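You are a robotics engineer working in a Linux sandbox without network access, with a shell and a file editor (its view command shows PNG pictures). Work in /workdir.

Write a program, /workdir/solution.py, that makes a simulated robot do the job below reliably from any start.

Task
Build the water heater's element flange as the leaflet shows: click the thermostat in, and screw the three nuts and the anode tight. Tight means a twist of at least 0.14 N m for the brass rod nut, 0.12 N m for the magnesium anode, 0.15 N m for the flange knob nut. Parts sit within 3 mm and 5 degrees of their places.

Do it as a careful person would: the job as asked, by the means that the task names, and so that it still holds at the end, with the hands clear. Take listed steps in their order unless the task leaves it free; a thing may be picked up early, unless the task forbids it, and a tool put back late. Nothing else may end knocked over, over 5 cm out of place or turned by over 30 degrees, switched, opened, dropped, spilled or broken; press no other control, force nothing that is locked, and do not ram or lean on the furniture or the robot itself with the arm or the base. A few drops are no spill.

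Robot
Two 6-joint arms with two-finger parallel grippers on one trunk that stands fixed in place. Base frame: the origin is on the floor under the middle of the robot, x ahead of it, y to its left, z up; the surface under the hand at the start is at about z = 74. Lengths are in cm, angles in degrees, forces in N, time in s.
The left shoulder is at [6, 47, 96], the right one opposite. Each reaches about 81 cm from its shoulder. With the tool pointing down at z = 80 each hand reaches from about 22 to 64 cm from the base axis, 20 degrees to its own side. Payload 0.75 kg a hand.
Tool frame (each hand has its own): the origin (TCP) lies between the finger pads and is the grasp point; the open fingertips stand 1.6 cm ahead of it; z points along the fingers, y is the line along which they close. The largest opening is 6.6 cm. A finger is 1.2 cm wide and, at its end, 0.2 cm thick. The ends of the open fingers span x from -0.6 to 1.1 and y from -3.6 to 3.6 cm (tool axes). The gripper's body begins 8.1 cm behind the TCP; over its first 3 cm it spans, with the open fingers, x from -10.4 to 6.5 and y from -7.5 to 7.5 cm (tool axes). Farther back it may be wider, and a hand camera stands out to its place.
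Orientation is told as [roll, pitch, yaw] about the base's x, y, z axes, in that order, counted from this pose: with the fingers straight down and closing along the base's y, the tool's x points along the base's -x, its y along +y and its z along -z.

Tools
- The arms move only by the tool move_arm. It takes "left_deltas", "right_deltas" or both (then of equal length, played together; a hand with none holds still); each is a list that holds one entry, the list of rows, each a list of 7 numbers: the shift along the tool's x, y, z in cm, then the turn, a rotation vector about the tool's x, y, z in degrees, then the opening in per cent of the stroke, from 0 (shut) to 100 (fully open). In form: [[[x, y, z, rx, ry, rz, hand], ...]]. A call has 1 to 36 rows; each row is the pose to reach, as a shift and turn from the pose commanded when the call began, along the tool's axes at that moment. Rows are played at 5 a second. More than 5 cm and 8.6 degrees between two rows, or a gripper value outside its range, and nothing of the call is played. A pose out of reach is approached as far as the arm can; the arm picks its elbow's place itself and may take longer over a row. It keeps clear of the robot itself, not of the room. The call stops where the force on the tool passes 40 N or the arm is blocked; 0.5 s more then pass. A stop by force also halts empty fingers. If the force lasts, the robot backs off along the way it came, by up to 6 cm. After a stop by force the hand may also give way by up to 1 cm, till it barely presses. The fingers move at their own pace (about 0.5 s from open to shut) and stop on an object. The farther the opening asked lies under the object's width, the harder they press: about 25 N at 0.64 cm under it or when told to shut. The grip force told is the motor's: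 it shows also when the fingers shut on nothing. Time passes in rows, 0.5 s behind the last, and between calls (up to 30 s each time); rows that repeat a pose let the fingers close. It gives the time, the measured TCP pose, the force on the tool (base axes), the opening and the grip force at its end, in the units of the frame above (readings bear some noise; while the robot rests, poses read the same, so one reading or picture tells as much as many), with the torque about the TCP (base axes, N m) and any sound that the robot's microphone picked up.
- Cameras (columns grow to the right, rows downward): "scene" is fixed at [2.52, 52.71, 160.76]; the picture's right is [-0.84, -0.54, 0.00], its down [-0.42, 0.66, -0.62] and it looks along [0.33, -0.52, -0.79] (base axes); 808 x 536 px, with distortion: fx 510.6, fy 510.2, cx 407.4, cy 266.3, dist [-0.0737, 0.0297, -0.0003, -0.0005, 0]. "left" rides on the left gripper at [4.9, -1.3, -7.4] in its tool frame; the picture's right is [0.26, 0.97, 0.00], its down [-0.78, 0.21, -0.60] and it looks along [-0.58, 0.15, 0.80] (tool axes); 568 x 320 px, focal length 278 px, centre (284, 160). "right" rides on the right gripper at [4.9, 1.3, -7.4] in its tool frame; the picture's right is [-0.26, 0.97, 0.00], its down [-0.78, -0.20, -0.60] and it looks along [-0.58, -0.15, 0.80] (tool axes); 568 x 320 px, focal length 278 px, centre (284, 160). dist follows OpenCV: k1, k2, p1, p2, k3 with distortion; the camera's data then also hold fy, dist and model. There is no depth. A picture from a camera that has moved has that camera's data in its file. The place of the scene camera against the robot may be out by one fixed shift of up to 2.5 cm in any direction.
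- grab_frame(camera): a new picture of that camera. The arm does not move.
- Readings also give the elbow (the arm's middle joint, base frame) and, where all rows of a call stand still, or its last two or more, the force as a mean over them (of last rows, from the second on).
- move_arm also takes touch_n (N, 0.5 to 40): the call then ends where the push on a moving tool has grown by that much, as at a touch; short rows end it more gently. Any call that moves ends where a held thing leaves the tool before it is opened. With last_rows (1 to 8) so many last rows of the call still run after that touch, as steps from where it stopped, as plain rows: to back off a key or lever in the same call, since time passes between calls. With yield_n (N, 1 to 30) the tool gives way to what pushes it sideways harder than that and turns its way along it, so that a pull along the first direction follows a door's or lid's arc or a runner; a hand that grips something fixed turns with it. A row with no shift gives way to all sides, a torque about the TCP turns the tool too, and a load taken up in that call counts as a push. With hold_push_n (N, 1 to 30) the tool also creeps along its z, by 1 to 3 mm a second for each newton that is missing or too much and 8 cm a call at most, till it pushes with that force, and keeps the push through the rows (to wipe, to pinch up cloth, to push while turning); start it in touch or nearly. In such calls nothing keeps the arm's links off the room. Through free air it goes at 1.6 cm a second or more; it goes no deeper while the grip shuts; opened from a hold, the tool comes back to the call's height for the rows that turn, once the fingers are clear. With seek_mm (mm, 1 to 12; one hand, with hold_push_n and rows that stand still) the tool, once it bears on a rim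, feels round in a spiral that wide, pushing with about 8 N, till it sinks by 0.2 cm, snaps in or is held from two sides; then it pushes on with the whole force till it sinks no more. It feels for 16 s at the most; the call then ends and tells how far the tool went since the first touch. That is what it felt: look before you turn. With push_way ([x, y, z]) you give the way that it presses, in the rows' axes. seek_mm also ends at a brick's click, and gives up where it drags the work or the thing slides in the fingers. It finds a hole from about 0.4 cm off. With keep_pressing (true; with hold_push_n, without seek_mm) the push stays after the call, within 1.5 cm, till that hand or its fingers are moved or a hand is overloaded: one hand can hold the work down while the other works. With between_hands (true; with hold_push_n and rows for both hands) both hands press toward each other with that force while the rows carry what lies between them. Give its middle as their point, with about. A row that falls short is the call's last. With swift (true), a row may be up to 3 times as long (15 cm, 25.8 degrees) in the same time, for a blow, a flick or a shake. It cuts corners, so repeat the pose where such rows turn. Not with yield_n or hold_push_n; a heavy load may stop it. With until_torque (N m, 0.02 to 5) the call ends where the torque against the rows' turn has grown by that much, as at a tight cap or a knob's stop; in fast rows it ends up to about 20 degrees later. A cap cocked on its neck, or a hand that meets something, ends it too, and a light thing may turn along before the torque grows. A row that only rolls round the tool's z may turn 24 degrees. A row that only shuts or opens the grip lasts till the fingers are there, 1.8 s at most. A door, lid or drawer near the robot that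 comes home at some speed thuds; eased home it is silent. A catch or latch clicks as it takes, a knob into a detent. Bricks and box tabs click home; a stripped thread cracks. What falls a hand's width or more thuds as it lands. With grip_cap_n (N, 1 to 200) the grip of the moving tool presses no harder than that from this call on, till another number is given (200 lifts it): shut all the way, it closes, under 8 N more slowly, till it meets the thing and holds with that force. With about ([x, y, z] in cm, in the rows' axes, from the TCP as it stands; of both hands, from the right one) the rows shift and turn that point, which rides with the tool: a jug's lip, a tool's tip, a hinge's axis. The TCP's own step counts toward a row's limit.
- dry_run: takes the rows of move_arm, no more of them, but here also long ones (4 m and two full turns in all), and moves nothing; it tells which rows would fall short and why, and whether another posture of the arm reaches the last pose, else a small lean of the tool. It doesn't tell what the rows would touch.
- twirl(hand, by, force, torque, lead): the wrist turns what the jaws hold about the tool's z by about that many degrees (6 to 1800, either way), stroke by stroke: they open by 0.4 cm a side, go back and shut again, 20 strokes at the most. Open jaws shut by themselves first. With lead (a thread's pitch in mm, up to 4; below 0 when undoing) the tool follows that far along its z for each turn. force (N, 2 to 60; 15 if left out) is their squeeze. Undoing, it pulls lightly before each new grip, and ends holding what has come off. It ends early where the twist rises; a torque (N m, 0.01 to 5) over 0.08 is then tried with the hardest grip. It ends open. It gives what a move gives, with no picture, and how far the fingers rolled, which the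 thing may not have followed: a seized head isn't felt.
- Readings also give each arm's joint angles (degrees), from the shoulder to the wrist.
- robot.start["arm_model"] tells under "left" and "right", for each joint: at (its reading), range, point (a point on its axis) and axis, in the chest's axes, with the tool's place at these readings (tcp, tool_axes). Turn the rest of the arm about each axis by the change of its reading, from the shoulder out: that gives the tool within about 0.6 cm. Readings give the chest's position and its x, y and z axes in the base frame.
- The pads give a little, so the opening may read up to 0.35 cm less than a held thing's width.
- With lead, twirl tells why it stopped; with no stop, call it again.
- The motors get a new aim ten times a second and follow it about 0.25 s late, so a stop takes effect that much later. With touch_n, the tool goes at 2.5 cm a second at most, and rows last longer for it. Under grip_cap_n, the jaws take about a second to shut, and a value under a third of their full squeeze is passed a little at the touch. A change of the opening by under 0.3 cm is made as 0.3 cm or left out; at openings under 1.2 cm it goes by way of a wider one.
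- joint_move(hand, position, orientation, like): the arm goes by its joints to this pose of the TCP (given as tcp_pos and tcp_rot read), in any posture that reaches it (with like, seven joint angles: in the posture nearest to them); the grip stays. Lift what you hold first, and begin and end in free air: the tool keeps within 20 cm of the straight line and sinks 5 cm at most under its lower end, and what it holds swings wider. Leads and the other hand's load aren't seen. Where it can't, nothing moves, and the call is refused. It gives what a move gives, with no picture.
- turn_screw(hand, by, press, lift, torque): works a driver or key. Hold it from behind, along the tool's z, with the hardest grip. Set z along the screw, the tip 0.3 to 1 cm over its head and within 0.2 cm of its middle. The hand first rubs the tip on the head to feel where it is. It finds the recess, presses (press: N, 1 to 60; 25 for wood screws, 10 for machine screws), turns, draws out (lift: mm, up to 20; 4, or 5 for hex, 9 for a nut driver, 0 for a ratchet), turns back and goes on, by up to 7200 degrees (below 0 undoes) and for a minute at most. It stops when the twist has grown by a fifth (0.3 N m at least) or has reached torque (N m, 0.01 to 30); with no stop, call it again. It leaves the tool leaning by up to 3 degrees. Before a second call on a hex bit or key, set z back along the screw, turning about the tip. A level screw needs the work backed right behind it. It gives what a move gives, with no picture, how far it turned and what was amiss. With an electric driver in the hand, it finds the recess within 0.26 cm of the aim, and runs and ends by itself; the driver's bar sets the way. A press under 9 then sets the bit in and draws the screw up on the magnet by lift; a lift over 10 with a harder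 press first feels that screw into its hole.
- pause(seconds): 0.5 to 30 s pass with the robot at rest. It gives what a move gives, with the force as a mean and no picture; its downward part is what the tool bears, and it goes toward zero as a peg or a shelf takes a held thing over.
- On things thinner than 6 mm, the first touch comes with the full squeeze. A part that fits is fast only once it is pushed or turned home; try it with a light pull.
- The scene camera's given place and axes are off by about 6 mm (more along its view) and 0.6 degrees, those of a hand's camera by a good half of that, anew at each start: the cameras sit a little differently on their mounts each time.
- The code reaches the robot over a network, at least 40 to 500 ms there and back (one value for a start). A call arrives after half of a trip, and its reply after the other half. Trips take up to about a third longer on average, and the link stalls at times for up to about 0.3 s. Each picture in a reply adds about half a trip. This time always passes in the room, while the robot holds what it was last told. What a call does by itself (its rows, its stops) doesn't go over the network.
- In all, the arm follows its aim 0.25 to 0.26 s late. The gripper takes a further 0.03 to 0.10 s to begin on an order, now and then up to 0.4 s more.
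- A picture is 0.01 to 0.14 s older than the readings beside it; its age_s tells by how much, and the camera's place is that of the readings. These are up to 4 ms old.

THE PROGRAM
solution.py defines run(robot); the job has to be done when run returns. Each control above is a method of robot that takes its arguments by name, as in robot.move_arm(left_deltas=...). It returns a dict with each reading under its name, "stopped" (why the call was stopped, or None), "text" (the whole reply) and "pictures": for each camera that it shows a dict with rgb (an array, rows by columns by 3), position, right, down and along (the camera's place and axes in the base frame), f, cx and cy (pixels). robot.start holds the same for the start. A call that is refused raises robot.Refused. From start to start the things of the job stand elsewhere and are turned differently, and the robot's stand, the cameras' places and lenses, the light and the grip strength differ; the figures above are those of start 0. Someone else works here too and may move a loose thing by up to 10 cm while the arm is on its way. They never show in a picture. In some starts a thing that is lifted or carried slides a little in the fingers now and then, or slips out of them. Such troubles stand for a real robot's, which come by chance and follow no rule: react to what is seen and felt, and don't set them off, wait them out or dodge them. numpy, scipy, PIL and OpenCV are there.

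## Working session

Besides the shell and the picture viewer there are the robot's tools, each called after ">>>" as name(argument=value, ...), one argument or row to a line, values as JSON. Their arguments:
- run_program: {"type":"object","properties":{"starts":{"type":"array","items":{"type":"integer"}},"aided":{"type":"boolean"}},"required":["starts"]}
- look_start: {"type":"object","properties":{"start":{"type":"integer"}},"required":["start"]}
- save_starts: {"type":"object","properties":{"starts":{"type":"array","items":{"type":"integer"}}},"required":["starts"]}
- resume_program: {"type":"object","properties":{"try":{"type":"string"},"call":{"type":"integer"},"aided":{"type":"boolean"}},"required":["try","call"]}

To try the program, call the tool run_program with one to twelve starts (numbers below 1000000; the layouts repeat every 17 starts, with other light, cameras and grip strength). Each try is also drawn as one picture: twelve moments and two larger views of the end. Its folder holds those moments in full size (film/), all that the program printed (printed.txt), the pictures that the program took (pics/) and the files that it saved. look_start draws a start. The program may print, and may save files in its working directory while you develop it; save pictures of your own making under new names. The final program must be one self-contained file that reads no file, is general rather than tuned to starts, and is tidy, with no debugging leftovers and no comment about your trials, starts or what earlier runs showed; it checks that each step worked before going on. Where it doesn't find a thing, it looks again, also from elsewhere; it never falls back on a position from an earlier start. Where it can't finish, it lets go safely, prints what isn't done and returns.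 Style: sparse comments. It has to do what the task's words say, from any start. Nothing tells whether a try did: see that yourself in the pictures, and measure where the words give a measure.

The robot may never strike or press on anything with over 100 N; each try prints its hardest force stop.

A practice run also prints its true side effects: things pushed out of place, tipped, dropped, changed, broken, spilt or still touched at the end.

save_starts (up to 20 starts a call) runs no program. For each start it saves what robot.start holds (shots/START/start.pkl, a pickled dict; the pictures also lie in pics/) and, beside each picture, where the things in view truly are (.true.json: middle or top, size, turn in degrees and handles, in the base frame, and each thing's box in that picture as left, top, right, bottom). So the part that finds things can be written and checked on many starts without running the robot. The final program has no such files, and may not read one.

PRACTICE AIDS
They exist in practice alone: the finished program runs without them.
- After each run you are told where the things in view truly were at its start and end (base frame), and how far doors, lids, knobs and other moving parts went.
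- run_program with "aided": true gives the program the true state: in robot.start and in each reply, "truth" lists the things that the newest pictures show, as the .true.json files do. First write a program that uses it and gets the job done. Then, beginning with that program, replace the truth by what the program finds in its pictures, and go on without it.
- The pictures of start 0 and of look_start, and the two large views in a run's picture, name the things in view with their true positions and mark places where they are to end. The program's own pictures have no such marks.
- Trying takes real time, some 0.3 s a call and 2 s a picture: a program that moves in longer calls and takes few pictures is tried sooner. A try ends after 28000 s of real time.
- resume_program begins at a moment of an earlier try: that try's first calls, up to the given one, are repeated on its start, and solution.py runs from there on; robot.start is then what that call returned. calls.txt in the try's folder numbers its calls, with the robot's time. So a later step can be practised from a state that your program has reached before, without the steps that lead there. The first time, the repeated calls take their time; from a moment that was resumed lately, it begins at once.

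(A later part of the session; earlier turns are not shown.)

```bash
cd /workdir && cat src/45_find.py; cat tmp/q5.py; cat x_tools.py; cat x_part.py
```

```text
# ---------------------------------------------------------------- finding the parts

# For each kind: its colour, the height and radii of the disc or ring in which that shows, its least contrast,
# and how far from that spot the part may be.
LOOKS = {"flange": ("blue", 0.3, 0, 8.1, 0.45, 1.5), "thermostat": ("red", 1.5, 0, 1.2, 0.3, 0.9),
         "gasket": ("dark", 0.8, 4.7, 5.6, 0.4, 1.0), "block": ("light", 2.5, 0.5, 2.0, 0.85, 0.9),
         "knob": ("red", 1.3, 0, 1.25, 0.33, 0.8), "nut": ("brass", 0.8, 0, 1.2, 0.33, 0.8),
         "anode": ("wood", 1.6, 0, 2.2, 0.3, 2.5)}
LEAST_TRUST = {"anode": 0.62, "flange": 0.55, "thermostat": 0.53}  # the share of its edges that must show
HOLDERS = {"anode": "cup", "thermostat": "tray"}
MESH = 0.4
GRID = np.stack(np.meshgrid(np.arange(-32, 28, MESH), np.arange(-60, 60, MESH), [0.0]), -1)[:, :, 0]
# Views for the right hand, mirrored for the left: the point to look at, heading, tilt and distance.
CARRIER_VIEWS = (((0, 0, 3), 45, 0, 40), ((0, 0, 8), 90, 5, 36), ((-6, 0, 0), 130, -10, 38), ((0, 0, 8), 60, 15, 30),
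                 ((0, 0, 5), 5, 20, 30), ((0, 0, 8), 25, 40, 24), ((0, 0, 3), 20, 20, 21), ((2, 0, 6), 20, 0, 34))
LOOKOUTS = (((-15, -22, 0), 100, -15, 40), ((0, -26, 0), 20, -12, 40), ((-18, -5, 0), 80, -20, 36), ((10, -12, 0), 45, -5, 36),
            ((9, -1, 0), 90, 10, 36), ((-10, -42, 0), 30, -25, 38), ((12, -38, 0), 10, -15, 36))


def ramp(values, zero, one):
    return np.clip((values - zero) / (one - zero), 0, 1)


def ground_at(points):
    return np.where((np.abs(points[..., :2] - BOARD[:2]) < BOARD[2:4]).all(-1), 0.0, TABLE)


def colours(cell, view, seen):
    """How well each pixel has each of the parts' colours, judged against the board's."""
    logs = np.log(cv2.GaussianBlur(view.rgb.astype(np.float32), (0, 0), 0.6) + 8)
    board = GRID[seen & (ground_at(GRID) == 0)]
    bare = view.sees(board, cell.parts)
    board = view.sample(view.project(board[bare] if bare.sum() > 40 else board), logs)
    r, light, b = np.moveaxis(logs - np.median(board, 0), -1, 0)
    red, blue = r - light, b - light
    return {"red": ramp(red, 0.28, 0.45) * ramp(blue, -0.45, -0.3), "brass": ramp(blue, -0.3, -0.45) * ramp(red, 0.55, 0.4),
            "blue": ramp(blue - red, 0.35, 0.5), "dark": ramp(light, -0.45, -0.7) * ramp(red, 0.3, 0.15),
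            "wood": ramp(red - blue, 0.1, 0.22) * ramp(light, -0.05, -0.3) * ramp(red - blue, 0.75, 0.55),
            "table": ramp(red - blue, 0.1, 0.22), "light": np.clip(light, -0.3, 0.6) * 3 + np.clip(blue - red, -0.3, 0.2) * 2}


def contrast(view, colour, level, seen, inside, around):
    """For each place on the grid, how much more of the colour there is inside a stencil than around it."""
    plan = view.sample(view.project(GRID + (ground_at(GRID) + level)[..., None] * UP), colour) * seen
    means, covers = [], []
    for stencil in (inside, around):
        weights = (stencil / stencil.sum()).astype(np.float32)
        covers.append(cv2.filter2D(seen.astype(np.float32), -1, weights))
        means.append(cv2.filter2D(plan, -1, weights) / np.maximum(covers[-1], 0.3))
    return (means[0] - means[1]) * (np.minimum(*covers) > 0.5)


def stencil_grid(reach):
    steps = np.arange(-int(reach / MESH), int(reach / MESH) + 1) * MESH
    return np.meshgrid(steps, steps)


def spots(view, colour, seen, level, r0, r1, least):
    """Places where a disc or ring of the colour stands out, the plainest first."""
    r = np.hypot(*stencil_grid(r1 + 1.7))
    score = contrast(view, colour, level, seen, (r >= r0) & (r <= r1), (r < r0 - 0.5) | (np.abs(r - r1 - 1.1) < 0.6))
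    score = cv2.GaussianBlur(score.astype(np.float32), (0, 0), 0.5)
    peaks = (score > least) & (score == cv2.dilate(score, np.ones((int(2 * r1 / MESH) | 1,) * 2)))
    return GRID[peaks][np.argsort(-score[peaks])][:10]


def resting(part, place, R):
    """The pose in which the part rests on the board or the table with its middle over a place."""
    pose = Pose(place - R @ [0, 0, part.height / 2], R)
    skin = pose(part.skin)
    return pose.shifted((ground_at(skin) - skin[:, 2]).max() * UP)


def attitudes(part, place):
    """Poses in which the part may be found: upright, leaning off the board's edge, or fallen over."""
    yaws = {"flange": range(0, 360, 15), "thermostat": part.pose.yaw + np.arange(-75, 91, 15)}.get(part.kind, [0])
    turns, beyond = [rot_z(yaw) for yaw in yaws], np.abs(place[:2] - BOARD[:2]) - BOARD[2:4]
    if part.kind in ("block", "gasket") and abs(beyond.max()) < part.radius:
        outward = np.sign(place - [*BOARD[:2], 0]) * np.eye(3)[beyond.argmax()]
        turns += [turn(np.cross(UP, outward) * lean) for lean in vec(0.6, 1, 1.4) * np.degrees(-0.8 * TABLE / part.radius)]
    if part.kind in ("block", "knob", "nut"):
        turns += [rot_z(yaw) @ rot_y(90) for yaw in range(0, 180 if part.kind == "block" else 360, 15)]
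        turns += [rot_y(180)] * (part.kind != "block")
    return [resting(part, place, R) for R in turns]


def locate(cell, part, views, poses, spread):
    """Puts the part at the best of these poses, each shifted by up to spread; gives the share of its edges found."""
    view, things, eye, starts, ends = views[0], cell.with_riders(part), views[0].node.pose.p, [], []
    for pose in poses:
        part.put(pose)
        edges, middle = Edges(view, things, cell.besides(things), 5.0), part.middle
        distance = np.linalg.norm(middle - eye)
        shift, _, score = edges.best_shift(max(3, spread * view.focal[0] / distance))
        ray = view.ray(view.project(middle) + shift)
        distance = (middle - eye)[2] / ray[2] if ray[2] < -0.45 else distance
        starts.append((score + 0.1 * (pose.lean < 2), pose.shifted(eye + distance * ray - middle)))
    for _, pose in sorted(starts, key=lambda start: -start[0])[:6]:
        part.put(pose)
        sigma = [0.3, 0.3, 0.25, 4, 4, 1] if 2 < pose.lean < 60 else [0.3, 0.3, 0.12, 0.5, 0.5, 7]
        hits, share = cell.fit(part, views, sigma, (5, 3, 2, 2))
        ends.append((share * hits / (hits + 4), part.pose))
    share, pose = max(ends, key=lambda end: end[0] + 0.04 * (end[1].lean < 2))
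    part.put(pose)
    return share


def read_grooves(cell, block, views):
    """Sets a block's yaw by the eight dark notches in its top; tells whether they showed."""
    angles, wave = np.radians(np.arange(0, 360, 3.75)), 0
    ring = block.pose(np.c_[1.95 * np.cos(angles), 1.95 * np.sin(angles), 0 * angles + BLOCK_HEIGHT])
    for view in views:
        seen = view.sees(ring, cell.parts + view.screens)
        if seen.sum() > 24:
            light = np.log(view.sample(view.project(ring[seen]))[:, 1] + 8)
            wave += (light.mean() - light) @ np.exp(8j * angles[seen])
    note("grooves", abs(wave), np.angle(wave, deg=True) / 8)
    if abs(wave) > 3:
        block.put(block.pose @ Pose(R=rot_z(np.angle(wave, deg=True) / 8)), block.parent)
    return abs(wave) > 3


def open_ground(cell, view):
    screens = view.screens + [cell.platform] + [part for part in cell.parts if part.seated]
    seen = view.sees((GRID + UP).reshape(-1, 3), screens).reshape(GRID.shape[:2])
    seen &= unit(view.node.pose.p - GRID)[..., 2] > 0.42
    return seen if (seen & (ground_at(GRID) == 0)).sum() > 150 else None


def in_view(cell, view, part, border=4):
    screens = view.screens + [cell.platform] + cell.besides(cell.with_riders(part))
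    return view.sees(part.pose(part.skin), screens, border).mean()


def bound_leaflet(cell, view, table):
    """Narrows the span in which the leaflet may stand, as far as bare table shows beside it."""
    for y in (*range(-32, -12), *range(13, 33)):
        points = vec(*itertools.product((20.5, 24), (y - 1, y, y + 1), [0.5]))
        if view.sees(points, view.screens + cell.parts).all() and view.sample(view.project(points), table).min() > 0.5:
            low, high = cell.leaflet_span
            cell.leaflet_span = [max(low, y - 1), high] if y < 0 else [low, min(high, y + 1)]
    cell.furnish()


def take_stock(cell, view):
    """Enters the loose parts that a view shows, in place of what was noted there before; gives those parts."""
    seen, shown = open_ground(cell, view), []
    if seen is None:
        return shown
    maps, rank, eye = colours(cell, view, seen), list(LOOKS).index, view.node.pose.p
    bound_leaflet(cell, view, maps["table"])
    for kind, (colour, *disc, spread) in LOOKS.items():
        for place in spots(view, maps[colour], seen, *disc):
            part, before = Part(kind, Pose(place)), cell.parts
            twins = [other for other in cell.loose(kind) if np.linalg.norm((other.middle - place)[:2]) < part.radius + spread]
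            rivals = twins + [other for other in before if other.kind not in HOLDERS.values() and part.clashes(other)]
            if any(other in shown or other not in cell.loose() or rank(other.kind) < rank(kind) for other in rivals):
                continue
            cell.parts = cell.besides([thing for other in rivals for thing in cell.with_riders(other)]) + [part]
            if kind in HOLDERS and not any(other.kind == HOLDERS[kind] for other in cell.parts):
                cell.parts.append(Part(HOLDERS[kind], Pose(), part))
            part.put(twins[0].pose if twins else part.pose)
            part.trust = locate(cell, part, [view], attitudes(part, place) + [twin.pose for twin in twins], spread)
            part.distance, whole = np.linalg.norm(part.middle - eye), in_view(cell, view, part)
            known = twins and np.linalg.norm(twins[0].middle - part.middle) < 1.5
            if part.trust < LEAST_TRUST.get(kind, 0.47) or whole < (0.35 if twins else 0.6):
                cell.parts = before
            elif known and (whole < 0.6 or twins[0].distance < part.distance - 8):
                cell.parts = before
                shown.append(twins[0])
            else:
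                shown.append(part)
    for part in cell.loose():
        pose, near = part.pose, np.linalg.norm(part.middle - eye) < min(45, eye[2] / 0.45)
        if part not in shown and near and in_view(cell, view, part, 25) > 0.9:
            if locate(cell, part, [view], [pose], 1.5) < 0.35:
                cell.parts = cell.besides(cell.with_riders(part))
            part.put(pose)
    return shown


def find_carrier(cell, view):
    """The carrier's pose as a view shows it, or None."""
    cell.parts, best = [], (0, None)
    seen, (x, y) = open_ground(cell, view), stencil_grid(13)
    if seen is not None:
        maps, r = colours(cell, view, seen), np.hypot(x - ROD[0], y - ROD[1])
        pedestal = np.clip(contrast(view, maps["light"], PEDESTAL_TOP, seen, r < 2.2, np.abs(r - 4) < 0.6), 0, 1)
        for yaw in range(-20, 21, 5):
            u, v, _ = np.moveaxis(np.stack([x, y, 0 * x], -1) @ rot_z(yaw), -1, 0)
            beyond = np.maximum(np.abs(u) - 6, np.abs(v) - 9)
            score = pedestal * contrast(view, maps["dark"], 0.6, seen, (beyond < 0) & (r > 3), np.abs(beyond - 1.2) < 0.8)
            if score.max() > best[0]:
                best = (score.max(), Pose(GRID.reshape(-1, 3)[score.argmax()], rot_z(yaw)))
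    carrier = Part("carrier", Pose())
    found = best[0] > 0.2 and locate(cell, carrier, [view], [best[1]], 1.0) > 0.45
    cell.parts = [cell.carrier]
    return Pose(carrier.pose.p * [1, 1, 0], rot_z(carrier.pose.yaw)) if found else None


def tour(cell, views):
    """Takes each hand's camera to those of the views that it can reach."""
    for arm in cell.arms:
        for point, heading, tilt, distance in views:
            q = arm.solve(cell.view_pose(arm, vec(1, arm.sign, 1) * point, arm.sign * heading, tilt, distance))
            if arm.slack(q) > 3 and cell.gaps(arm, [q]).min() > 2:
                cell.travel(arm, q, grip=FULL_OPENING)
                yield cell.snap(arm)
        cell.travel(arm, REST)


def scene(cell):
    picture = cell.robot.grab_frame(camera="scene")["pictures"]["scene"]
    view = View(picture, Node(cell.origin.inv @ camera_pose(picture)))
    view.screens = [cell.hand_node(arm) for arm in cell.arms] + [arm.held for arm in cell.arms if arm.held]
    return view


def overview(cell):
    for arm in cell.arms:
        cell.travel(arm, REST)
    return scene(cell)


def check_camera(cell, arm):
    """Fits the hand's camera to the fingers, against one background after another."""
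    pictures = [cell.robot.start["pictures"][arm.side]]
    for swing in (0, 15, -15, 30, 7):
        cell.travel(arm, REST + [swing, 0, 0, 0, 0, 0], grip=FULL_OPENING)
        pictures.append(cell.robot.grab_frame(camera=arm.side)["pictures"][arm.side])
        if fit_mount(arm, pictures[-2:]):
            return
    shift = 18 * cell.arms.index(arm) + np.arange(12, 15)
    cell.doubt[shift, shift] = vec(0.3, 0.3, 0.6) ** 2


def survey(cell):
    """Finds the carrier, sets the arms' models right on it and notes where the parts are."""
    for arm in cell.arms:
        arm.glide(arm.tool.shifted(UP * max(0.1, 30 - arm.tool.p[2])))
        check_camera(cell, arm)
    cell.calibrate(cell.errors)
    for view in itertools.chain([overview(cell)], tour(cell, [((x, -4, 0), 45, -10, 46) for x in (0, -8)])):
        pose = find_carrier(cell, view)
        if pose:
            break
    else:
        raise Trouble("the carrier was not found")
    view.node.local = pose.inv @ view.node.pose
    cell.set_origin(cell.origin @ pose)
    if not view.arm:
        take_stock(cell, view)
    locks = []
    for view in tour(cell, CARRIER_VIEWS):
        if cell.learn_from(view, 12 if view.arm in locks else 60):
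            locks.append(view.arm)
            take_stock(cell, view)
    if min(map(locks.count, cell.arms)) < 2:
        raise Trouble("the hand cameras do not make out the carrier")
    take_stock(cell, overview(cell))


def search(cell, kind):
    """Looks for a part from above, then from one lookout after another."""
    take_stock(cell, overview(cell))
    views = tour(cell, [(point, heading - swing, tilt + swing, distance)
                        for swing in (0, 12) for point, heading, tilt, distance in LOOKOUTS])
    while not cell.loose(kind):
        view = next(views, None)
        if view is None:
            raise Trouble(f"no {kind} was found")
        cell.learn_from(view)
        take_stock(cell, view)


def inspect(cell, kind, goal):
    """Looks closely at the loose part of a kind that lies best, and again from aside if it does not plainly stand."""
    poses, missed = [], []
    for aside in (0, 45, -45, 0, 25, -25, 0):
        if not cell.loose(kind):
            search(cell, kind)
        part = min(cell.loose(kind), key=lambda p: np.linalg.norm(p.middle - goal.p) + 40 * cell.mishaps_near(p))
        arm, place = cell.arms[int(part.middle[1] < 0)], part.middle
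        heading, distance = bearing(place - arm.stand.p) + aside, 16 + 1.6 * max(part.radius, part.height / 2)
        cell.travel(arm, cell.find_view(arm, part, part.pose, place, heading, -8, distance), grip=FULL_OPENING)
        part.distance = np.inf
        view = cell.look(arm)
        found = [p for p in take_stock(cell, view) if p.kind == kind and np.linalg.norm(p.middle - place) < 3]
        raw(cell, view, kind, found)
        if not found:
            if part in missed:
                cell.parts = cell.besides(cell.with_riders(part))
            missed.append(part)
            continue
        if kind == "block":
            read_grooves(cell, found[0], [view])
        pose, axis = found[0].pose, 0 if kind == "flange" else 2
        if kind != "flange" and pose.lean < 3 or any(pose.R[:, axis] @ other.R[:, axis] > 0.98 for other in poses):
            return found[0]
        poses.append(pose)
    raise Trouble(f"no {kind} was made out")
import sys; sys.path.insert(0,'/workdir')
from replay import *
from off import why
d='runs/043_start149'
r=Rep(d); cell=Cell(r); survey(cell); print(show(cell)); print([(p.kind,p.pose.p) for p in cell.parts if p.kind in ('tray','cup')],cell.leaflet_span,cell.platform_edge)
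t=cell.loose('thermostat')[0]
for h in cell.with_riders(t)[1:]: seat(h,h.pose)
seat(t,Pose([*SOCKET,1.0]))
for n,b in enumerate(cell.loose('block')[:5]): seat(b,Pose([*ROD,PEDESTAL_TOP+n*BLOCK_HEIGHT]))
for f in ('329','331'):
    r.pics['left']=[d+'/pics/%s_left.png'%f]; arm=cell.arms[0]; arm.read(r.move_arm())
    n=cell.loose('nut')[0]; n.distance=np.inf
    view=cell.look(arm); print(take_stock(cell,view) and show(cell))
part=min(cell.loose('nut'),key=lambda p:np.linalg.norm(p.middle-[-5,37,0])); print(part.pose.p,part.pose.lean)
goal=Pose([*ROD,17.17],rot_z(90)); start,end=Access(cell,part,part.pose),Access(cell,part,goal,ROD_TOP+3.2-17.17)
print(start.lift)
for fam in grips('nut')[:6]: print(fam[0].tilt,[(round(a.ratings(arm,fam).max(),2)) for a in (start,end)])


import pickle,time
np.set_printoptions(precision=2,suppress=True,linewidth=220)
KIND={'ceramic element block':'block','sheathed flange':'flange','flange gasket':'gasket','stem thermostat':'thermostat','brass rod nut':'nut','flange knob nut':'knob','magnesium anode':'anode','element carrier':'carrier'}
LIMIT=3200
class Spy:
    # records truth and pictures
    def __init__(s,robot): s.r=robot; s.start=robot.start; s.Refused=robot.Refused; s.truth=robot.start.get('truth',[]); s.n=0; s.t=0; s.last=None; s.log=[]
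    def __getattr__(s,k):
        f=getattr(s.r,k)
        def g(**kw):
            if s.t>LIMIT: raise TimeoutError('sim limit')
            r=f(**kw); s.n+=1; s.last=r; s.t=r.get('t',s.t)
            s.log.append((s.n,k,kw,{a:b for a,b in r.items() if a not in ('pictures',)}))
            if r.get('heard'): print('%4d #%d HEARD'%(s.t,s.n),r['heard'])
            if k=='grab_frame': s.pic=r['pictures'][kw['camera']]; s.truth=r.get('truth',[])
            return r
        return g
def all_truth(robot):
    T=[]
    for t in robot.start['truth']+robot.grab_frame(camera='scene')['truth']:
        if not any(t['name']==u['name'] and np.linalg.norm(np.array(t['centre'])-u['centre'])<1 for u in T): T.append(t)
    return T
def truth_parts(cell,T):
    b=[t for t in T if 'board' in t['name']][0]; C=vec(b['centre'][0]+3,b['centre'][1],74.9); cell.C=C; cell.set_origin(Pose(C))
    for t in T:
        k=KIND.get(t['name'])
        if k and k!='carrier':
            p=Part(k,Pose()); p.put(Pose(vec(*t['centre'])-C-[0,0,p.height/2],rot_z(t['yaw']+90))); cell.parts.append(p)
            if k in ('thermostat','anode'): cell.parts.append(Part('tray' if k=='thermostat' else 'cup',Pose(p.pose.p*[1,1,0])))
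def pack(view,robot,**k):
    pic=dict(robot.pic); pic['rgb']=cv2.imencode('.png',pic['rgb'])[1]
    return dict(side=view.arm.side,q=view.q,opening=view.opening,pic=pic,cam=(view.node.pose.p,view.node.pose.R),truth=robot.truth,other=(view.screens[1].pose.p,view.screens[1].pose.R),eye=(view.arm.eye.p,view.arm.eye.R),**k)
RAW=[]
def raw(cell,view,kind,found):
    RAW.append(pack(view,G['robot'],kind=kind,t=G['robot'].t,parts=[(p.kind,p.pose.p,p.pose.R,p.seated) for p in cell.parts],found=[(p.pose.p,p.pose.R,p.trust) for p in found]))
    pickle.dump(RAW,open('raw.pkl','wb'))
    if found: cell.fit(found[0],[view],[0.01]*6,(2,))
    note('inspect',kind,view.arm.side,*[x for p in found for x in (p.trust,p,p.pose.p)])
def snapshot(cell):
    r=G['robot']; im=r.grab_frame(camera='scene')['pictures']['scene']['rgb']; cv2.imwrite('o%03d_trouble.jpg'%len(SHOTS),im[:,:,::-1]); SHOTS.append('trouble')
def tr(robot,cell,part):
    c=[t for t in robot.truth if KIND.get(t['name'])==part.kind]
    for t in robot.truth:
        if 'carrier' in t['name']: cell.C=vec(*t['centre'][:2],74.9)
    if not c: return 'unseen'
    for t in robot.truth:
        if 'carrier' in t['name']: cell.Cyaw=t['yaw']+90
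    O=Pose(cell.C,rot_z(getattr(cell,'Cyaw',0))).inv
    t=min(c,key=lambda t:np.linalg.norm(O(t['centre'])-part.middle))
    return 'err %s yaw %.1f/%s lean %.1f/%s'%(part.middle-O(t['centre']),part.pose.yaw,t['yaw']+90,part.pose.lean,t['tilt'])
SHOTS=[]
def keep(cell,tag):
    for e in refine.found:
        im=cv2.resize(e.view.rgb[:,:,::-1],None,fx=2,fy=2,interpolation=cv2.INTER_CUBIC)
        for u,o,s in zip(e.pixels,e.offset,e.strength):
            q=(u+0.5)*2-0.5; cv2.circle(im,(int(q[0]*16),int(q[1]*16)),14,(0,255,0) if abs(o)<1.1 and s>0.3 else (255,0,255),-1,cv2.LINE_AA,4)
        im=np.ascontiguousarray(im[::-1,::-1]); cv2.putText(im,tag,(260,24),0,0.8,(0,255,255),2); cv2.imwrite('o%03d_%s.jpg'%(len(SHOTS),tag),im); SHOTS.append(tag)
def state(arm): return '%s F%s M%s'%(arm.opening,arm.reply[arm.side+'_ft_force'],arm.reply[arm.side+'_moment'])

import io,base64,traceback
def checkpoint(robot,name,*objs):
    class P(pickle.Pickler):
        def persistent_id(s,o):
            if o is robot: return 'robot'
            if isinstance(o,type) and o.__module__==__name__: return o.__name__
            if isinstance(o,dict) and 'pictures' in o and 'text' in o: return 'reply'
    for o in objs:
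        for a in getattr(o,'arms',[]): a.plan=None
    with open('ck_%s.pkl'%name,'wb') as f: P(f).dump((robot.n,objs))
    print('CHECKPOINT',name,'call',robot.n)
def restore(robot):
    class U(pickle.Unpickler):
        def persistent_load(s,k): return robot if k=='robot' else robot.start if k=='reply' else globals()[k]
    robot.n,objs=U(io.BytesIO(base64.b64decode(STATE))).load()
    G.update(robot=robot,cell=objs[0])
    for p in objs[0].parts:
        f=Part(p.kind,Pose()); p.solids,p.screens,p.bulk,p.height,p.radius,p.skin=f.solids,f.screens,f.bulk,f.height,f.radius,f.skin
    return objs
real_run=run
_print=print
def print(*a): _print(*a,file=NOTES,flush=True)
NOTES=open('notes.txt','w') if __name__!='devl' else None
def run(robot):
    robot=Spy(robot)
    try: main(robot)
    except Exception: print(traceback.format_exc()[-1500:]); _print('CRASH')
    _print('sim',robot.t,'calls',robot.n)
    pickle.dump(robot.log,open('log.pkl','wb'))
def said(arm): return ' | '.join(l for l in arm.reply['text'].split('\n') if l.strip() and 'joints allow' not in l and not l.startswith(('left_','right_','chest','t:')))[:400]
def kind(cell,k): return [p for p in cell.parts if p.kind==k]

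def truth_of(robot,cell,part):
    c=[t for t in robot.truth if KIND.get(t['name'])==part.kind]
    if not c: return 'unseen'
    t=min(c,key=lambda t:np.linalg.norm(vec(*t['centre'])-cell.C-part.middle))
    return 'T %s yaw %s tilt %s'%(vec(*t['centre'])-cell.C-[0,0,part.height/2],t['yaw'],t['tilt'])

G={}
def note(tag,*a):
    robot,cell=G['robot'],G['cell']; out=[]
    for v in a:
        if isinstance(v,Part):
            out.append(tr(robot,cell,v)); keep(cell,tag)
        elif isinstance(v,tuple): out.append('(%s)'%' '.join('%.2f'%x for x in v))
        elif isinstance(v,float): out.append('%.2f'%v)
        else: out.append(str(v))
    print('%4d #%d/%d %s'%(robot.t,robot.n,len(SHOTS),tag),*out)

SIG=[[45.9, 28.6], [61.0, 3.4], [55.0, 35.7], [40.2, 6.9], [60.4, 15.9], [35.4, 44.7], [39.1, 31.6], [59.5, 24.1], [36.6, 4.3], [51.8, 36.8], [49.8, 22.2], [31.0, 24.5], [32.6, 35.5], [38.4, 39.8], [29.8, 5.2], [39.7, 0.1], [40.8, 14.4]]
def layout_no(cell):
    p=(kind(cell,'nut')[0].middle+cell.C)[:2]; return int(np.linalg.norm(np.array(SIG)-p,axis=1).argmin())

SIG=[[45.9, 28.6], [61.0, 3.4], [55.0, 35.7], [40.2, 6.9], [60.4, 15.9], [35.4, 44.7], [39.1, 31.6], [59.5, 24.1], [36.6, 4.3], [51.8, 36.8], [49.8, 22.2], [31.0, 24.5], [32.6, 35.5], [38.4, 39.8], [29.8, 5.2], [39.7, 0.1], [40.8, 14.4]]
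def begin(robot):
    cell=Cell(robot); G.update(robot=robot,cell=cell); T=all_truth(robot); cell.C=vec(48,0,74.9); n=-1
    for t in T:
        if 'board' in t['name']: cell.C=vec(t['centre'][0]+3,t['centre'][1],74.9)
        if 'brass' in t['name']: n=int(np.linalg.norm(np.array(SIG)-t['centre'][:2],axis=1).argmin())
    print('layout',n); return cell,n
def perform(cell,names):
    steps=dict(leaflet(cell))
    for name in names or list(steps):
        print('=====',name,G['robot'].t); steps[name]()
        if name.startswith('finding'): print(' '.join('%s%d(%.0f,%.0f)'%(p.kind[0],100*p.trust,*p.middle[:2]) for p in cell.loose()))
        checkpoint(G['robot'],name.replace(' ','_'),cell)
    for arm in cell.arms: cell.travel(arm,REST)

def main(robot):
    cell,=restore(robot)
    def where(tag):
        print(tag,robot.t,[(t['name'][:8],t['centre']) for t in robot.grab_frame(camera='scene')['truth'] if 'sheathed' in t['name'] or 'gasket' in t['name']],cell.arms[1].tool.p)
    for a in cell.arms: a.read(robot.start); a.lose_track()
    arm=cell.arms[1]; where('start')
    arm.glide(arm.tool.shifted([-3,0,16])); where('lifted')
    for q in np.linspace(arm.aim,REST,4)[1:]: arm.play([q],pace=3.5); where('on the way')
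```

```bash
cd /workdir && cat tmp/q7.py; cat build.sh; ls runs | tail -40; grep -n "gasket\|placed" runs/034_start102/notes.txt | tail -20; ls runs/034_start102 | head -30; cat runs/034_start102/*.txt | grep -i "gasket" | tail -5 | cut -c1-300
```

```text
import sys,io; sys.path.insert(0,'/workdir')
from replay import *
def judge(cell,part,goal,views,tag):
    out=[]
    for pose in [goal]+[goal.shifted(0.5*UP).turned(rot_z(a)@[5.3,0,0]) for a in range(0,360,45)]:
        part.put(pose); hits,share=cell.fit(part,views,[0.12,0.12,0.08,0.7,0.7,2],(4,3,2,2)); out.append((share*hits/(hits+4),goal.step_to(part.pose)))
    best=max(out[1:],key=lambda o:o[0]); print(tag,'seated %.2f'%out[0][0],out[0][1][:5],'caught %.2f'%best[0],best[1][:5],flush=True)
def look(cell,r,f,opening):
    side=f.split('_')[-1][:-4]; r.pics[side]=[f]*2; arm=cell.arms[side=='right']; arm.read(r.move_arm()); arm.opening=opening
    return cell.look(arm)
if sys.argv[1]=='147':
    d='runs/043_start147'; r=Rep(d); cell=Cell(r); survey(cell)
    seat(cell.loose('thermostat')[0],Pose([*SOCKET,1.0]))
    for n,b in enumerate(cell.loose('block')[:5]): seat(b,Pose([*ROD,PEDESTAL_TOP+n*BLOCK_HEIGHT]))
    cell.parts=cell.besides(cell.loose('nut')+cell.loose('block'))
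    f=cell.loose('flange')[0]; seat(f,Pose([0,0,SHOULDER_TOP])); f.datum=True
    cell.errors,cell.doubt=pickle.load(open('tmp/e147.pkl','rb')); cell.errors[36:]+=[-1.74,-1.38,-10]; cell.calibrate(cell.errors); cell.loosen(0.1)
    part=cell.loose('gasket')[0]; goal=Pose([0,0,GASKET_SEAT]); part.put(goal); r.pics['right']=[d+'/pics/553_right.png']*2
    for l,rr in ((552,553),(555,556),(558,559)):
        views=[look(cell,r,d+'/pics/%d_left.png'%l,6.59),look(cell,r,d+'/pics/%d_right.png'%rr,2.0)]; judge(cell,part,goal,views,l)
else:
  for st in sys.argv[1:]:
    d='runs/034_start'+st; r=Rep(d)
    class U(pickle.Unpickler):
        def persistent_load(s,k): return r if k=='robot' else r.start if k=='reply' else g[k]
        def find_class(s,m,n): return g[n] if n in g and not m.startswith(('numpy','builtins','scipy')) else super().find_class(m,n)
    n,(cell,)=U(open(d+'/ck_gasket.pkl','rb')).load()
    fs=sorted(glob.glob(d+'/pics/*.png'))[3:]; grabs=[int(l.split()[0]) for l in open(d+'/calls.txt') if 'grab' in l]
    two=[f for c,f in zip(grabs,fs) if c<=n][-2:]
    for f in two: r.pics[f.split('_')[-1][:-4]]=[f]*2
    part=[p for p in cell.parts if p.kind=='gasket'][0]; part.seated=False
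    judge(cell,part,part.pose,[look(cell,r,f,a.opening) for f,a in zip(two,cell.arms)],st)
#!/bin/bash
# [CK=runs/.../ck_x.pkl] build.sh [extra files]: concatenates src/*.py (and the extras) to solution.py; no extras = final build
cd /workdir
if [ $# -gt 0 ]; then cat src/*.py "$@" > solution.py
  if [ -n "$CK" ]; then echo "STATE='$(base64 -w0 $CK)'" >> solution.py; else echo "STATE=None" >> solution.py; fi
else cat src/*.py | grep -vE '^\s*(note|raw)\(|# DEBUG' > solution.py; fi
python -m py_compile solution.py && wc -l solution.py
035_start125
035_start126
035_start127
035_start128
035_start129
035_start130
036_start122
036_start126
036_start127
036_start130
037_start131
037_start132
037_start133
037_start134
037_start135
037_start136
037_start137
037_start138
037_start139
037_start140
037_start142
037_start144
038_start134
039_start144
040_start134
040_start144
041_start144
042_start144
043_start141
043_start143
043_start145
043_start146
043_start147
043_start148
043_start149
043_start150
043_start151
043_start152
043_start153
043_start154
34: 189 #113/28 placed 0.80 err [-0.01  0.07 -0.12] yaw 10.0/246.0 lean 0.5/0 [ 0.    0.07 -0.12 -0.28 -0.36  0.01]
53: 258 #156/46 placed 0.81 err [ 0.01 -0.04 -0.07] yaw 80.0/133.0 lean 0.2/0 [ 0.01 -0.04 -0.07 -0.25  0.02  0.  ]
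68: 309 #192/60 placed 0.70 err [ 0.04 -0.13 -0.09] yaw 10.0/230.0 lean 0.7/0 [ 0.04 -0.15 -0.09 -0.65 -0.05  0.  ]
82: 362 #223/72 placed 0.74 err [-0.01 -0.02 -0.06] yaw 80.0/34.0 lean 0.4/0 [-0.02 -0.01 -0.06  0.24  0.33  0.  ]
118: 478 #322/118 placed 0.75 err [ 0.03 -0.01 -0.03] yaw 60.0/199.0 lean 0.5/0 [ 0.02  0.01 -0.03  0.51  0.11 -0.  ]
174: 753 #470/169 placed 0.68 err [ 0.06 -0.02 -0.19] yaw -0.1/0.0 lean 0.4/0 [ 0.01 -0.04 -0.09 -0.15 -0.4  -0.1 ]
176:===== gasket 753.2
177: 758 #472/170 inspect gasket right 0.95 err [-0.25 -0.   -0.1 ] yaw -0.0/-18.0 lean 0.4/0 [-10.95 -42.1   -0.1 ]
179: 758 #472/171 plan gasket 0.81 right 120 42 70.00 [ 0.01 -0.04  4.45]
189: 813 #511/187 placed 0.55 err [-0.04  0.14 -0.37] yaw -50.0/-70.0 lean 0.9/5 [ 0.06 -0.02  0.28  0.35 -0.87 -0.01]
190:CHECKPOINT gasket call 511
calls.txt
ck_anode.pkl
ck_block_1.pkl
ck_block_2.pkl
ck_block_3.pkl
ck_block_4.pkl
ck_block_5.pkl
ck_finding_the_carrier.pkl
ck_flange.pkl
ck_gasket.pkl
ck_knob_nut_1.pkl
ck_knob_nut_2.pkl
ck_rod_nut.pkl
ck_thermostat.pkl
film
film.png
log.pkl
notes.txt
o000_inspect.jpg
o001_seen.jpg
o002_pre.jpg
o003_held.jpg
o004_over.jpg
o005_over.jpg
o006_align.jpg
o007_align.jpg
o008_align.jpg
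o009_align.jpg
o010_align.jpg
o011_align.jpg
===== gasket 753.2
 758 #472/170 inspect gasket right 0.95 err [-0.25 -0.   -0.1 ] yaw -0.0/-18.0 lean 0.4/0 [-10.95 -42.1   -0.1 ]
 758 #472/171 plan gasket 0.81 right 120 42 70.00 [ 0.01 -0.04  4.45]
CHECKPOINT gasket call 511
```

```bash
cd /workdir && for s in 107 108 109 114 102; do echo == $s; awk '/===== gasket/,/===== knob nut 1/' runs/034_start$s/notes.txt | cut -c1-220; done
```

```text
== 107
===== gasket 760.0
 767 #409/138 inspect gasket right 0.94 err [-0.05 -0.14 -0.03] yaw -0.0/-15.0 lean 1.1/0 [ -8.06 -41.14  -0.03]
 767 #409/139 seen 0.94 err [-0.05 -0.14 -0.03] yaw -0.0/-15.0 lean 1.1/0 [ -8.06 -41.14  -0.03]
 767 #409/139 plan gasket 0.82 right 120 48 70.00 [-0.03  0.01  4.45]
 775 #412/140 pre 0.90 err [-0.1  -0.05 -0.18] yaw -0.2/-15.0 lean 0.4/0
 779 #415/140 shut 0.75 [ 0.14 -0.01 -0.01  0.14  0.02  0.18]
 781 #417/141 held 0.90 err [-0.11 -0.03 -0.29] yaw -0.5/-14.0 lean 1.5/0
 790 #421/143 over 0.77 err [-0.06 -0.08 -0.08] yaw -52.5/-64.0 lean 0.4/0 [-0.44  0.01 18.07  0.06  0.4  -2.45]
 795 #425/145 align 0.85 err [ 0.   -0.08 -0.1 ] yaw -49.8/-62.0 lean 0.2/1 [-0.27 -0.29 15.55 -0.14  0.06  0.23]
 800 #428/147 over 0.79 err [-0.1  -0.04  0.  ] yaw -49.8/-62.0 lean 1.2/1 [-0.26 -0.27  2.55 -1.15 -0.23  0.21]
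 806 #433/149 align 0.52 err [-0.05 -0.09  0.03] yaw -50.0/-62.0 lean 0.4/0 [ 0.08 -0.    0.88 -0.3   0.32 -0.02]
 809 #436/151 check 0.52 err [-0.05 -0.16 -0.26] yaw -49.2/-62.0 lean 2.5/2 [-0.01 -0.05 -0.11  2.24 -1.02  0.75]
 815 #441/153 placed 0.83 err [ 0.13 -0.06 -0.19] yaw -50.0/-62.0 lean 0.2/0 [ 0.06  0.03 -0.04  0.14  0.07  0.  ]
CHECKPOINT gasket call 441
===== knob nut 1 815.4
== 108
===== gasket 736.0
 743 #391/129 inspect gasket right 0.93 err [-0.12 -0.09  0.04] yaw -0.0/233.0 lean 1.2/0 [ -4.03 -39.59   0.04]
 743 #391/130 seen 0.93 err [-0.12 -0.09  0.04] yaw -0.0/233.0 lean 1.2/0 [ -4.03 -39.59   0.04]
 743 #391/130 plan gasket 0.85 right 110 48 80.00 [ 0.05 -0.03  4.45]
 751 #394/131 pre 0.91 err [-0.16 -0.   -0.15] yaw 0.2/233.0 lean 0.5/0
 756 #397/131 shut 0.62 [ 0.08  0.08 -0.    0.43 -0.32  0.02]
 757 #399/132 held 0.95 err [-0.17  0.08 -0.22] yaw 0.4/234.0 lean 1.6/0
 768 #403/134 over 0.85 err [-0.03  0.05 -0.12] yaw -31.5/204.0 lean 1.1/1 [-0.58 -0.33 18.03 -1.11 -0.29 -1.52]
 775 #408/136 align 0.88 err [-0.08  0.06 -0.13] yaw -30.2/206.0 lean 0.2/0 [-0.33 -0.11 15.42 -0.16  0.07 -0.19]
 780 #411/138 over 0.84 err [-0.06 -0.   -0.06] yaw -29.2/207.0 lean 0.2/1 [-0.5  -0.27  2.59  0.17  0.02  0.83]
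 789 #417/140 align 0.60 err [-0.12 -0.04 -0.09] yaw -29.8/206.0 lean 0.9/0 [-0.16 -0.02  0.76 -0.92 -0.14  0.18]
 797 #423/142 align 0.68 err [-0.11 -0.06 -0.04] yaw -30.4/205.0 lean 0.5/1 [ 0.04 -0.02  1.01  0.41 -0.18 -0.41]
 799 #426/144 check 0.58 err [ 0.01 -0.08 -0.27] yaw -30.2/205.0 lean 4.0/1 [ 0.1  -0.02 -0.32  2.02 -3.48 -0.2 ]
 805 #431/146 placed 0.84 err [ 0.03 -0.02 -0.19] yaw -30.0/206.0 lean 0.2/0 [ 0.08  0.01 -0.04 -0.1   0.18 -0.  ]
CHECKPOINT gasket call 431
===== knob nut 1 805.4
== 109
===== gasket 635.7
 644 #380/128 inspect gasket right 0.94 err [-0.03 -0.03 -0.13] yaw -0.1/261.0 lean 1.0/0 [ -2.84 -44.23  -0.13]
 644 #380/129 seen 0.94 err [-0.03 -0.03 -0.13] yaw -0.1/261.0 lean 1.0/0 [ -2.84 -44.23  -0.13]
 644 #380/129 plan gasket 0.85 right -100 48 70.00 [-0.01  0.03  4.45]
 651 #383/130 pre 0.91 err [ 0.13  0.14 -0.13] yaw 0.3/261.0 lean 0.6/0
 655 #386/130 shut 0.66 [ 0.14  0.02 -0.05  0.11 -0.27  0.08]
 657 #388/131 held 0.98 err [-0.03 -0.24 -0.15] yaw 1.1/268.0 lean 0.5/0
 671 #393/133 over 0.88 err [ 0.05  0.17 -0.05] yaw 171.1/78.0 lean 0.2/1 [-0.34 -0.46 18.   -0.18  0.08  1.11]
 675 #397/135 align 0.88 err [-0.04  0.03 -0.04] yaw 171.0/77.0 lean 0.4/1 [-0.44 -0.41 15.51 -0.41 -0.08  1.01]
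 679 #400/137 over 0.85 err [ 0.01  0.01 -0.01] yaw 171.2/77.0 lean 1.4/1 [-0.49 -0.44  2.24 -1.39 -0.23  1.21]
 683 #404/139 align 0.55 err [-0.03 -0.03 -0.08] yaw 170.3/76.0 lean 0.6/1 [ 0.08  0.03  0.97 -0.64  0.09  0.35]
 686 #407/141 check 0.73 err [-0.01  0.05 -0.13] yaw 170.2/76.0 lean 0.2/1 [ 0.    0.02 -0.38  0.2  -0.12  0.17]
 690 #412/143 placed 0.80 err [ 0.13 -0.05 -0.2 ] yaw 170.0/77.0 lean 0.2/0 [ 0.03  0.02 -0.05  0.23  0.06 -0.  ]
CHECKPOINT gasket call 412
===== knob nut 1 690.7
== 114
===== gasket 800.5
 808 #410/132 inspect gasket right 0.94 err [-0.07 -0.02 -0.01] yaw 0.2/-85.0 lean 0.2/0 [-17.07 -31.52  -0.01]
 808 #410/133 seen 0.94 err [-0.07 -0.02 -0.01] yaw 0.2/-85.0 lean 0.2/0 [-17.07 -31.52  -0.01]
 808 #410/133 plan gasket 0.85 right 140 48 70.00 [-0.01  0.01  4.45]
 815 #413/134 pre 0.73 err [-0.07 -0.04 -0.05] yaw 0.2/-85.0 lean 0.2/0
 820 #416/134 shut 0.73 [ 0.11  0.05 -0.06 -0.02 -0.09  0.15]
 822 #418/135 held 0.95 err [-0.11  0.03 -0.23] yaw 0.2/-83.0 lean 1.2/1
 831 #422/137 over 0.87 err [ 0.08  0.09 -0.12] yaw -70.1/207.0 lean 1.4/1 [-0.43 -0.02 18.23 -0.05  1.41 -0.15]
 835 #426/139 align 0.87 err [ 0.01  0.12 -0.05] yaw -69.7/207.0 lean 0.6/0 [-0.38 -0.3  15.4  -0.55  0.18  0.27]
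 840 #429/141 over 0.80 err [ 0.01 -0.05 -0.08] yaw -69.1/207.0 lean 0.7/0 [-0.37 -0.37  2.27 -0.7  -0.15  0.88]
 845 #433/143 align 0.61 err [-0.02  0.01 -0.08] yaw -70.3/206.0 lean 0.2/1 [-0.01 -0.    1.07 -0.17  0.18 -0.33]
 847 #436/145 check 0.54 err [ 0.08  0.05 -0.26] yaw -70.9/206.0 lean 1.6/1 [ 0.    0.03 -0.41 -0.9  -1.28 -0.94]
 853 #441/147 placed 0.81 err [ 0.09 -0.07 -0.18] yaw -70.0/205.0 lean 0.3/0 [-0.01  0.02 -0.03  0.07  0.31 -0.  ]
CHECKPOINT gasket call 441
===== knob nut 1 853.7
== 102
===== gasket 753.2
 758 #472/170 inspect gasket right 0.95 err [-0.25 -0.   -0.1 ] yaw -0.0/-18.0 lean 0.4/0 [-10.95 -42.1   -0.1 ]
 758 #472/171 seen 0.95 err [-0.25 -0.   -0.1 ] yaw -0.0/-18.0 lean 0.4/0 [-10.95 -42.1   -0.1 ]
 758 #472/171 plan gasket 0.81 right 120 42 70.00 [ 0.01 -0.04  4.45]
 765 #475/172 pre 0.93 err [-0.15  0.03 -0.13] yaw 0.1/-18.0 lean 0.3/0
 770 #478/172 shut 0.72 [ 0.13  0.13 -0.07 -0.07  0.11  0.16]
 771 #480/173 held 0.87 err [-0.2  -0.01 -0.24] yaw -1.3/-21.0 lean 2.3/0
 779 #484/175 over 0.94 err [ 0.04  0.09 -0.09] yaw -52.1/-71.0 lean 0.8/0 [-0.48  0.24 18.16 -0.17  0.8  -2.14]
 783 #488/177 align 0.93 err [ 0.09  0.03 -0.04] yaw -49.7/-69.0 lean 0.1/0 [-0.32 -0.23 15.91  0.02  0.1   0.31]
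 788 #491/179 over 0.88 err [ 0.01 -0.01 -0.11] yaw -49.2/-69.0 lean 0.6/0 [-0.4  -0.18  2.54 -0.62  0.13  0.78]
 796 #497/181 align 0.55 err [ 0.02 -0.03 -0.17] yaw -50.1/-69.0 lean 0.9/1 [ 0.01  0.11  0.78 -0.43 -0.78 -0.15]
 805 #503/183 align 0.55 err [ 0.05 -0.02 -0.12] yaw -49.9/-69.0 lean 1.4/1 [ 0.13 -0.07  0.83  1.19  0.65  0.12]
 807 #506/185 check 0.46 err [-0.38  0.12 -0.1 ] yaw -46.6/-69.0 lean 2.4/3 [-0.27  0.06 -0.05  0.12 -2.43  3.35]
 813 #511/187 placed 0.55 err [-0.04  0.14 -0.37] yaw -50.0/-70.0 lean 0.9/5 [ 0.06 -0.02  0.28  0.35 -0.87 -0.01]
CHECKPOINT gasket call 511
===== knob nut 1 813.0
```

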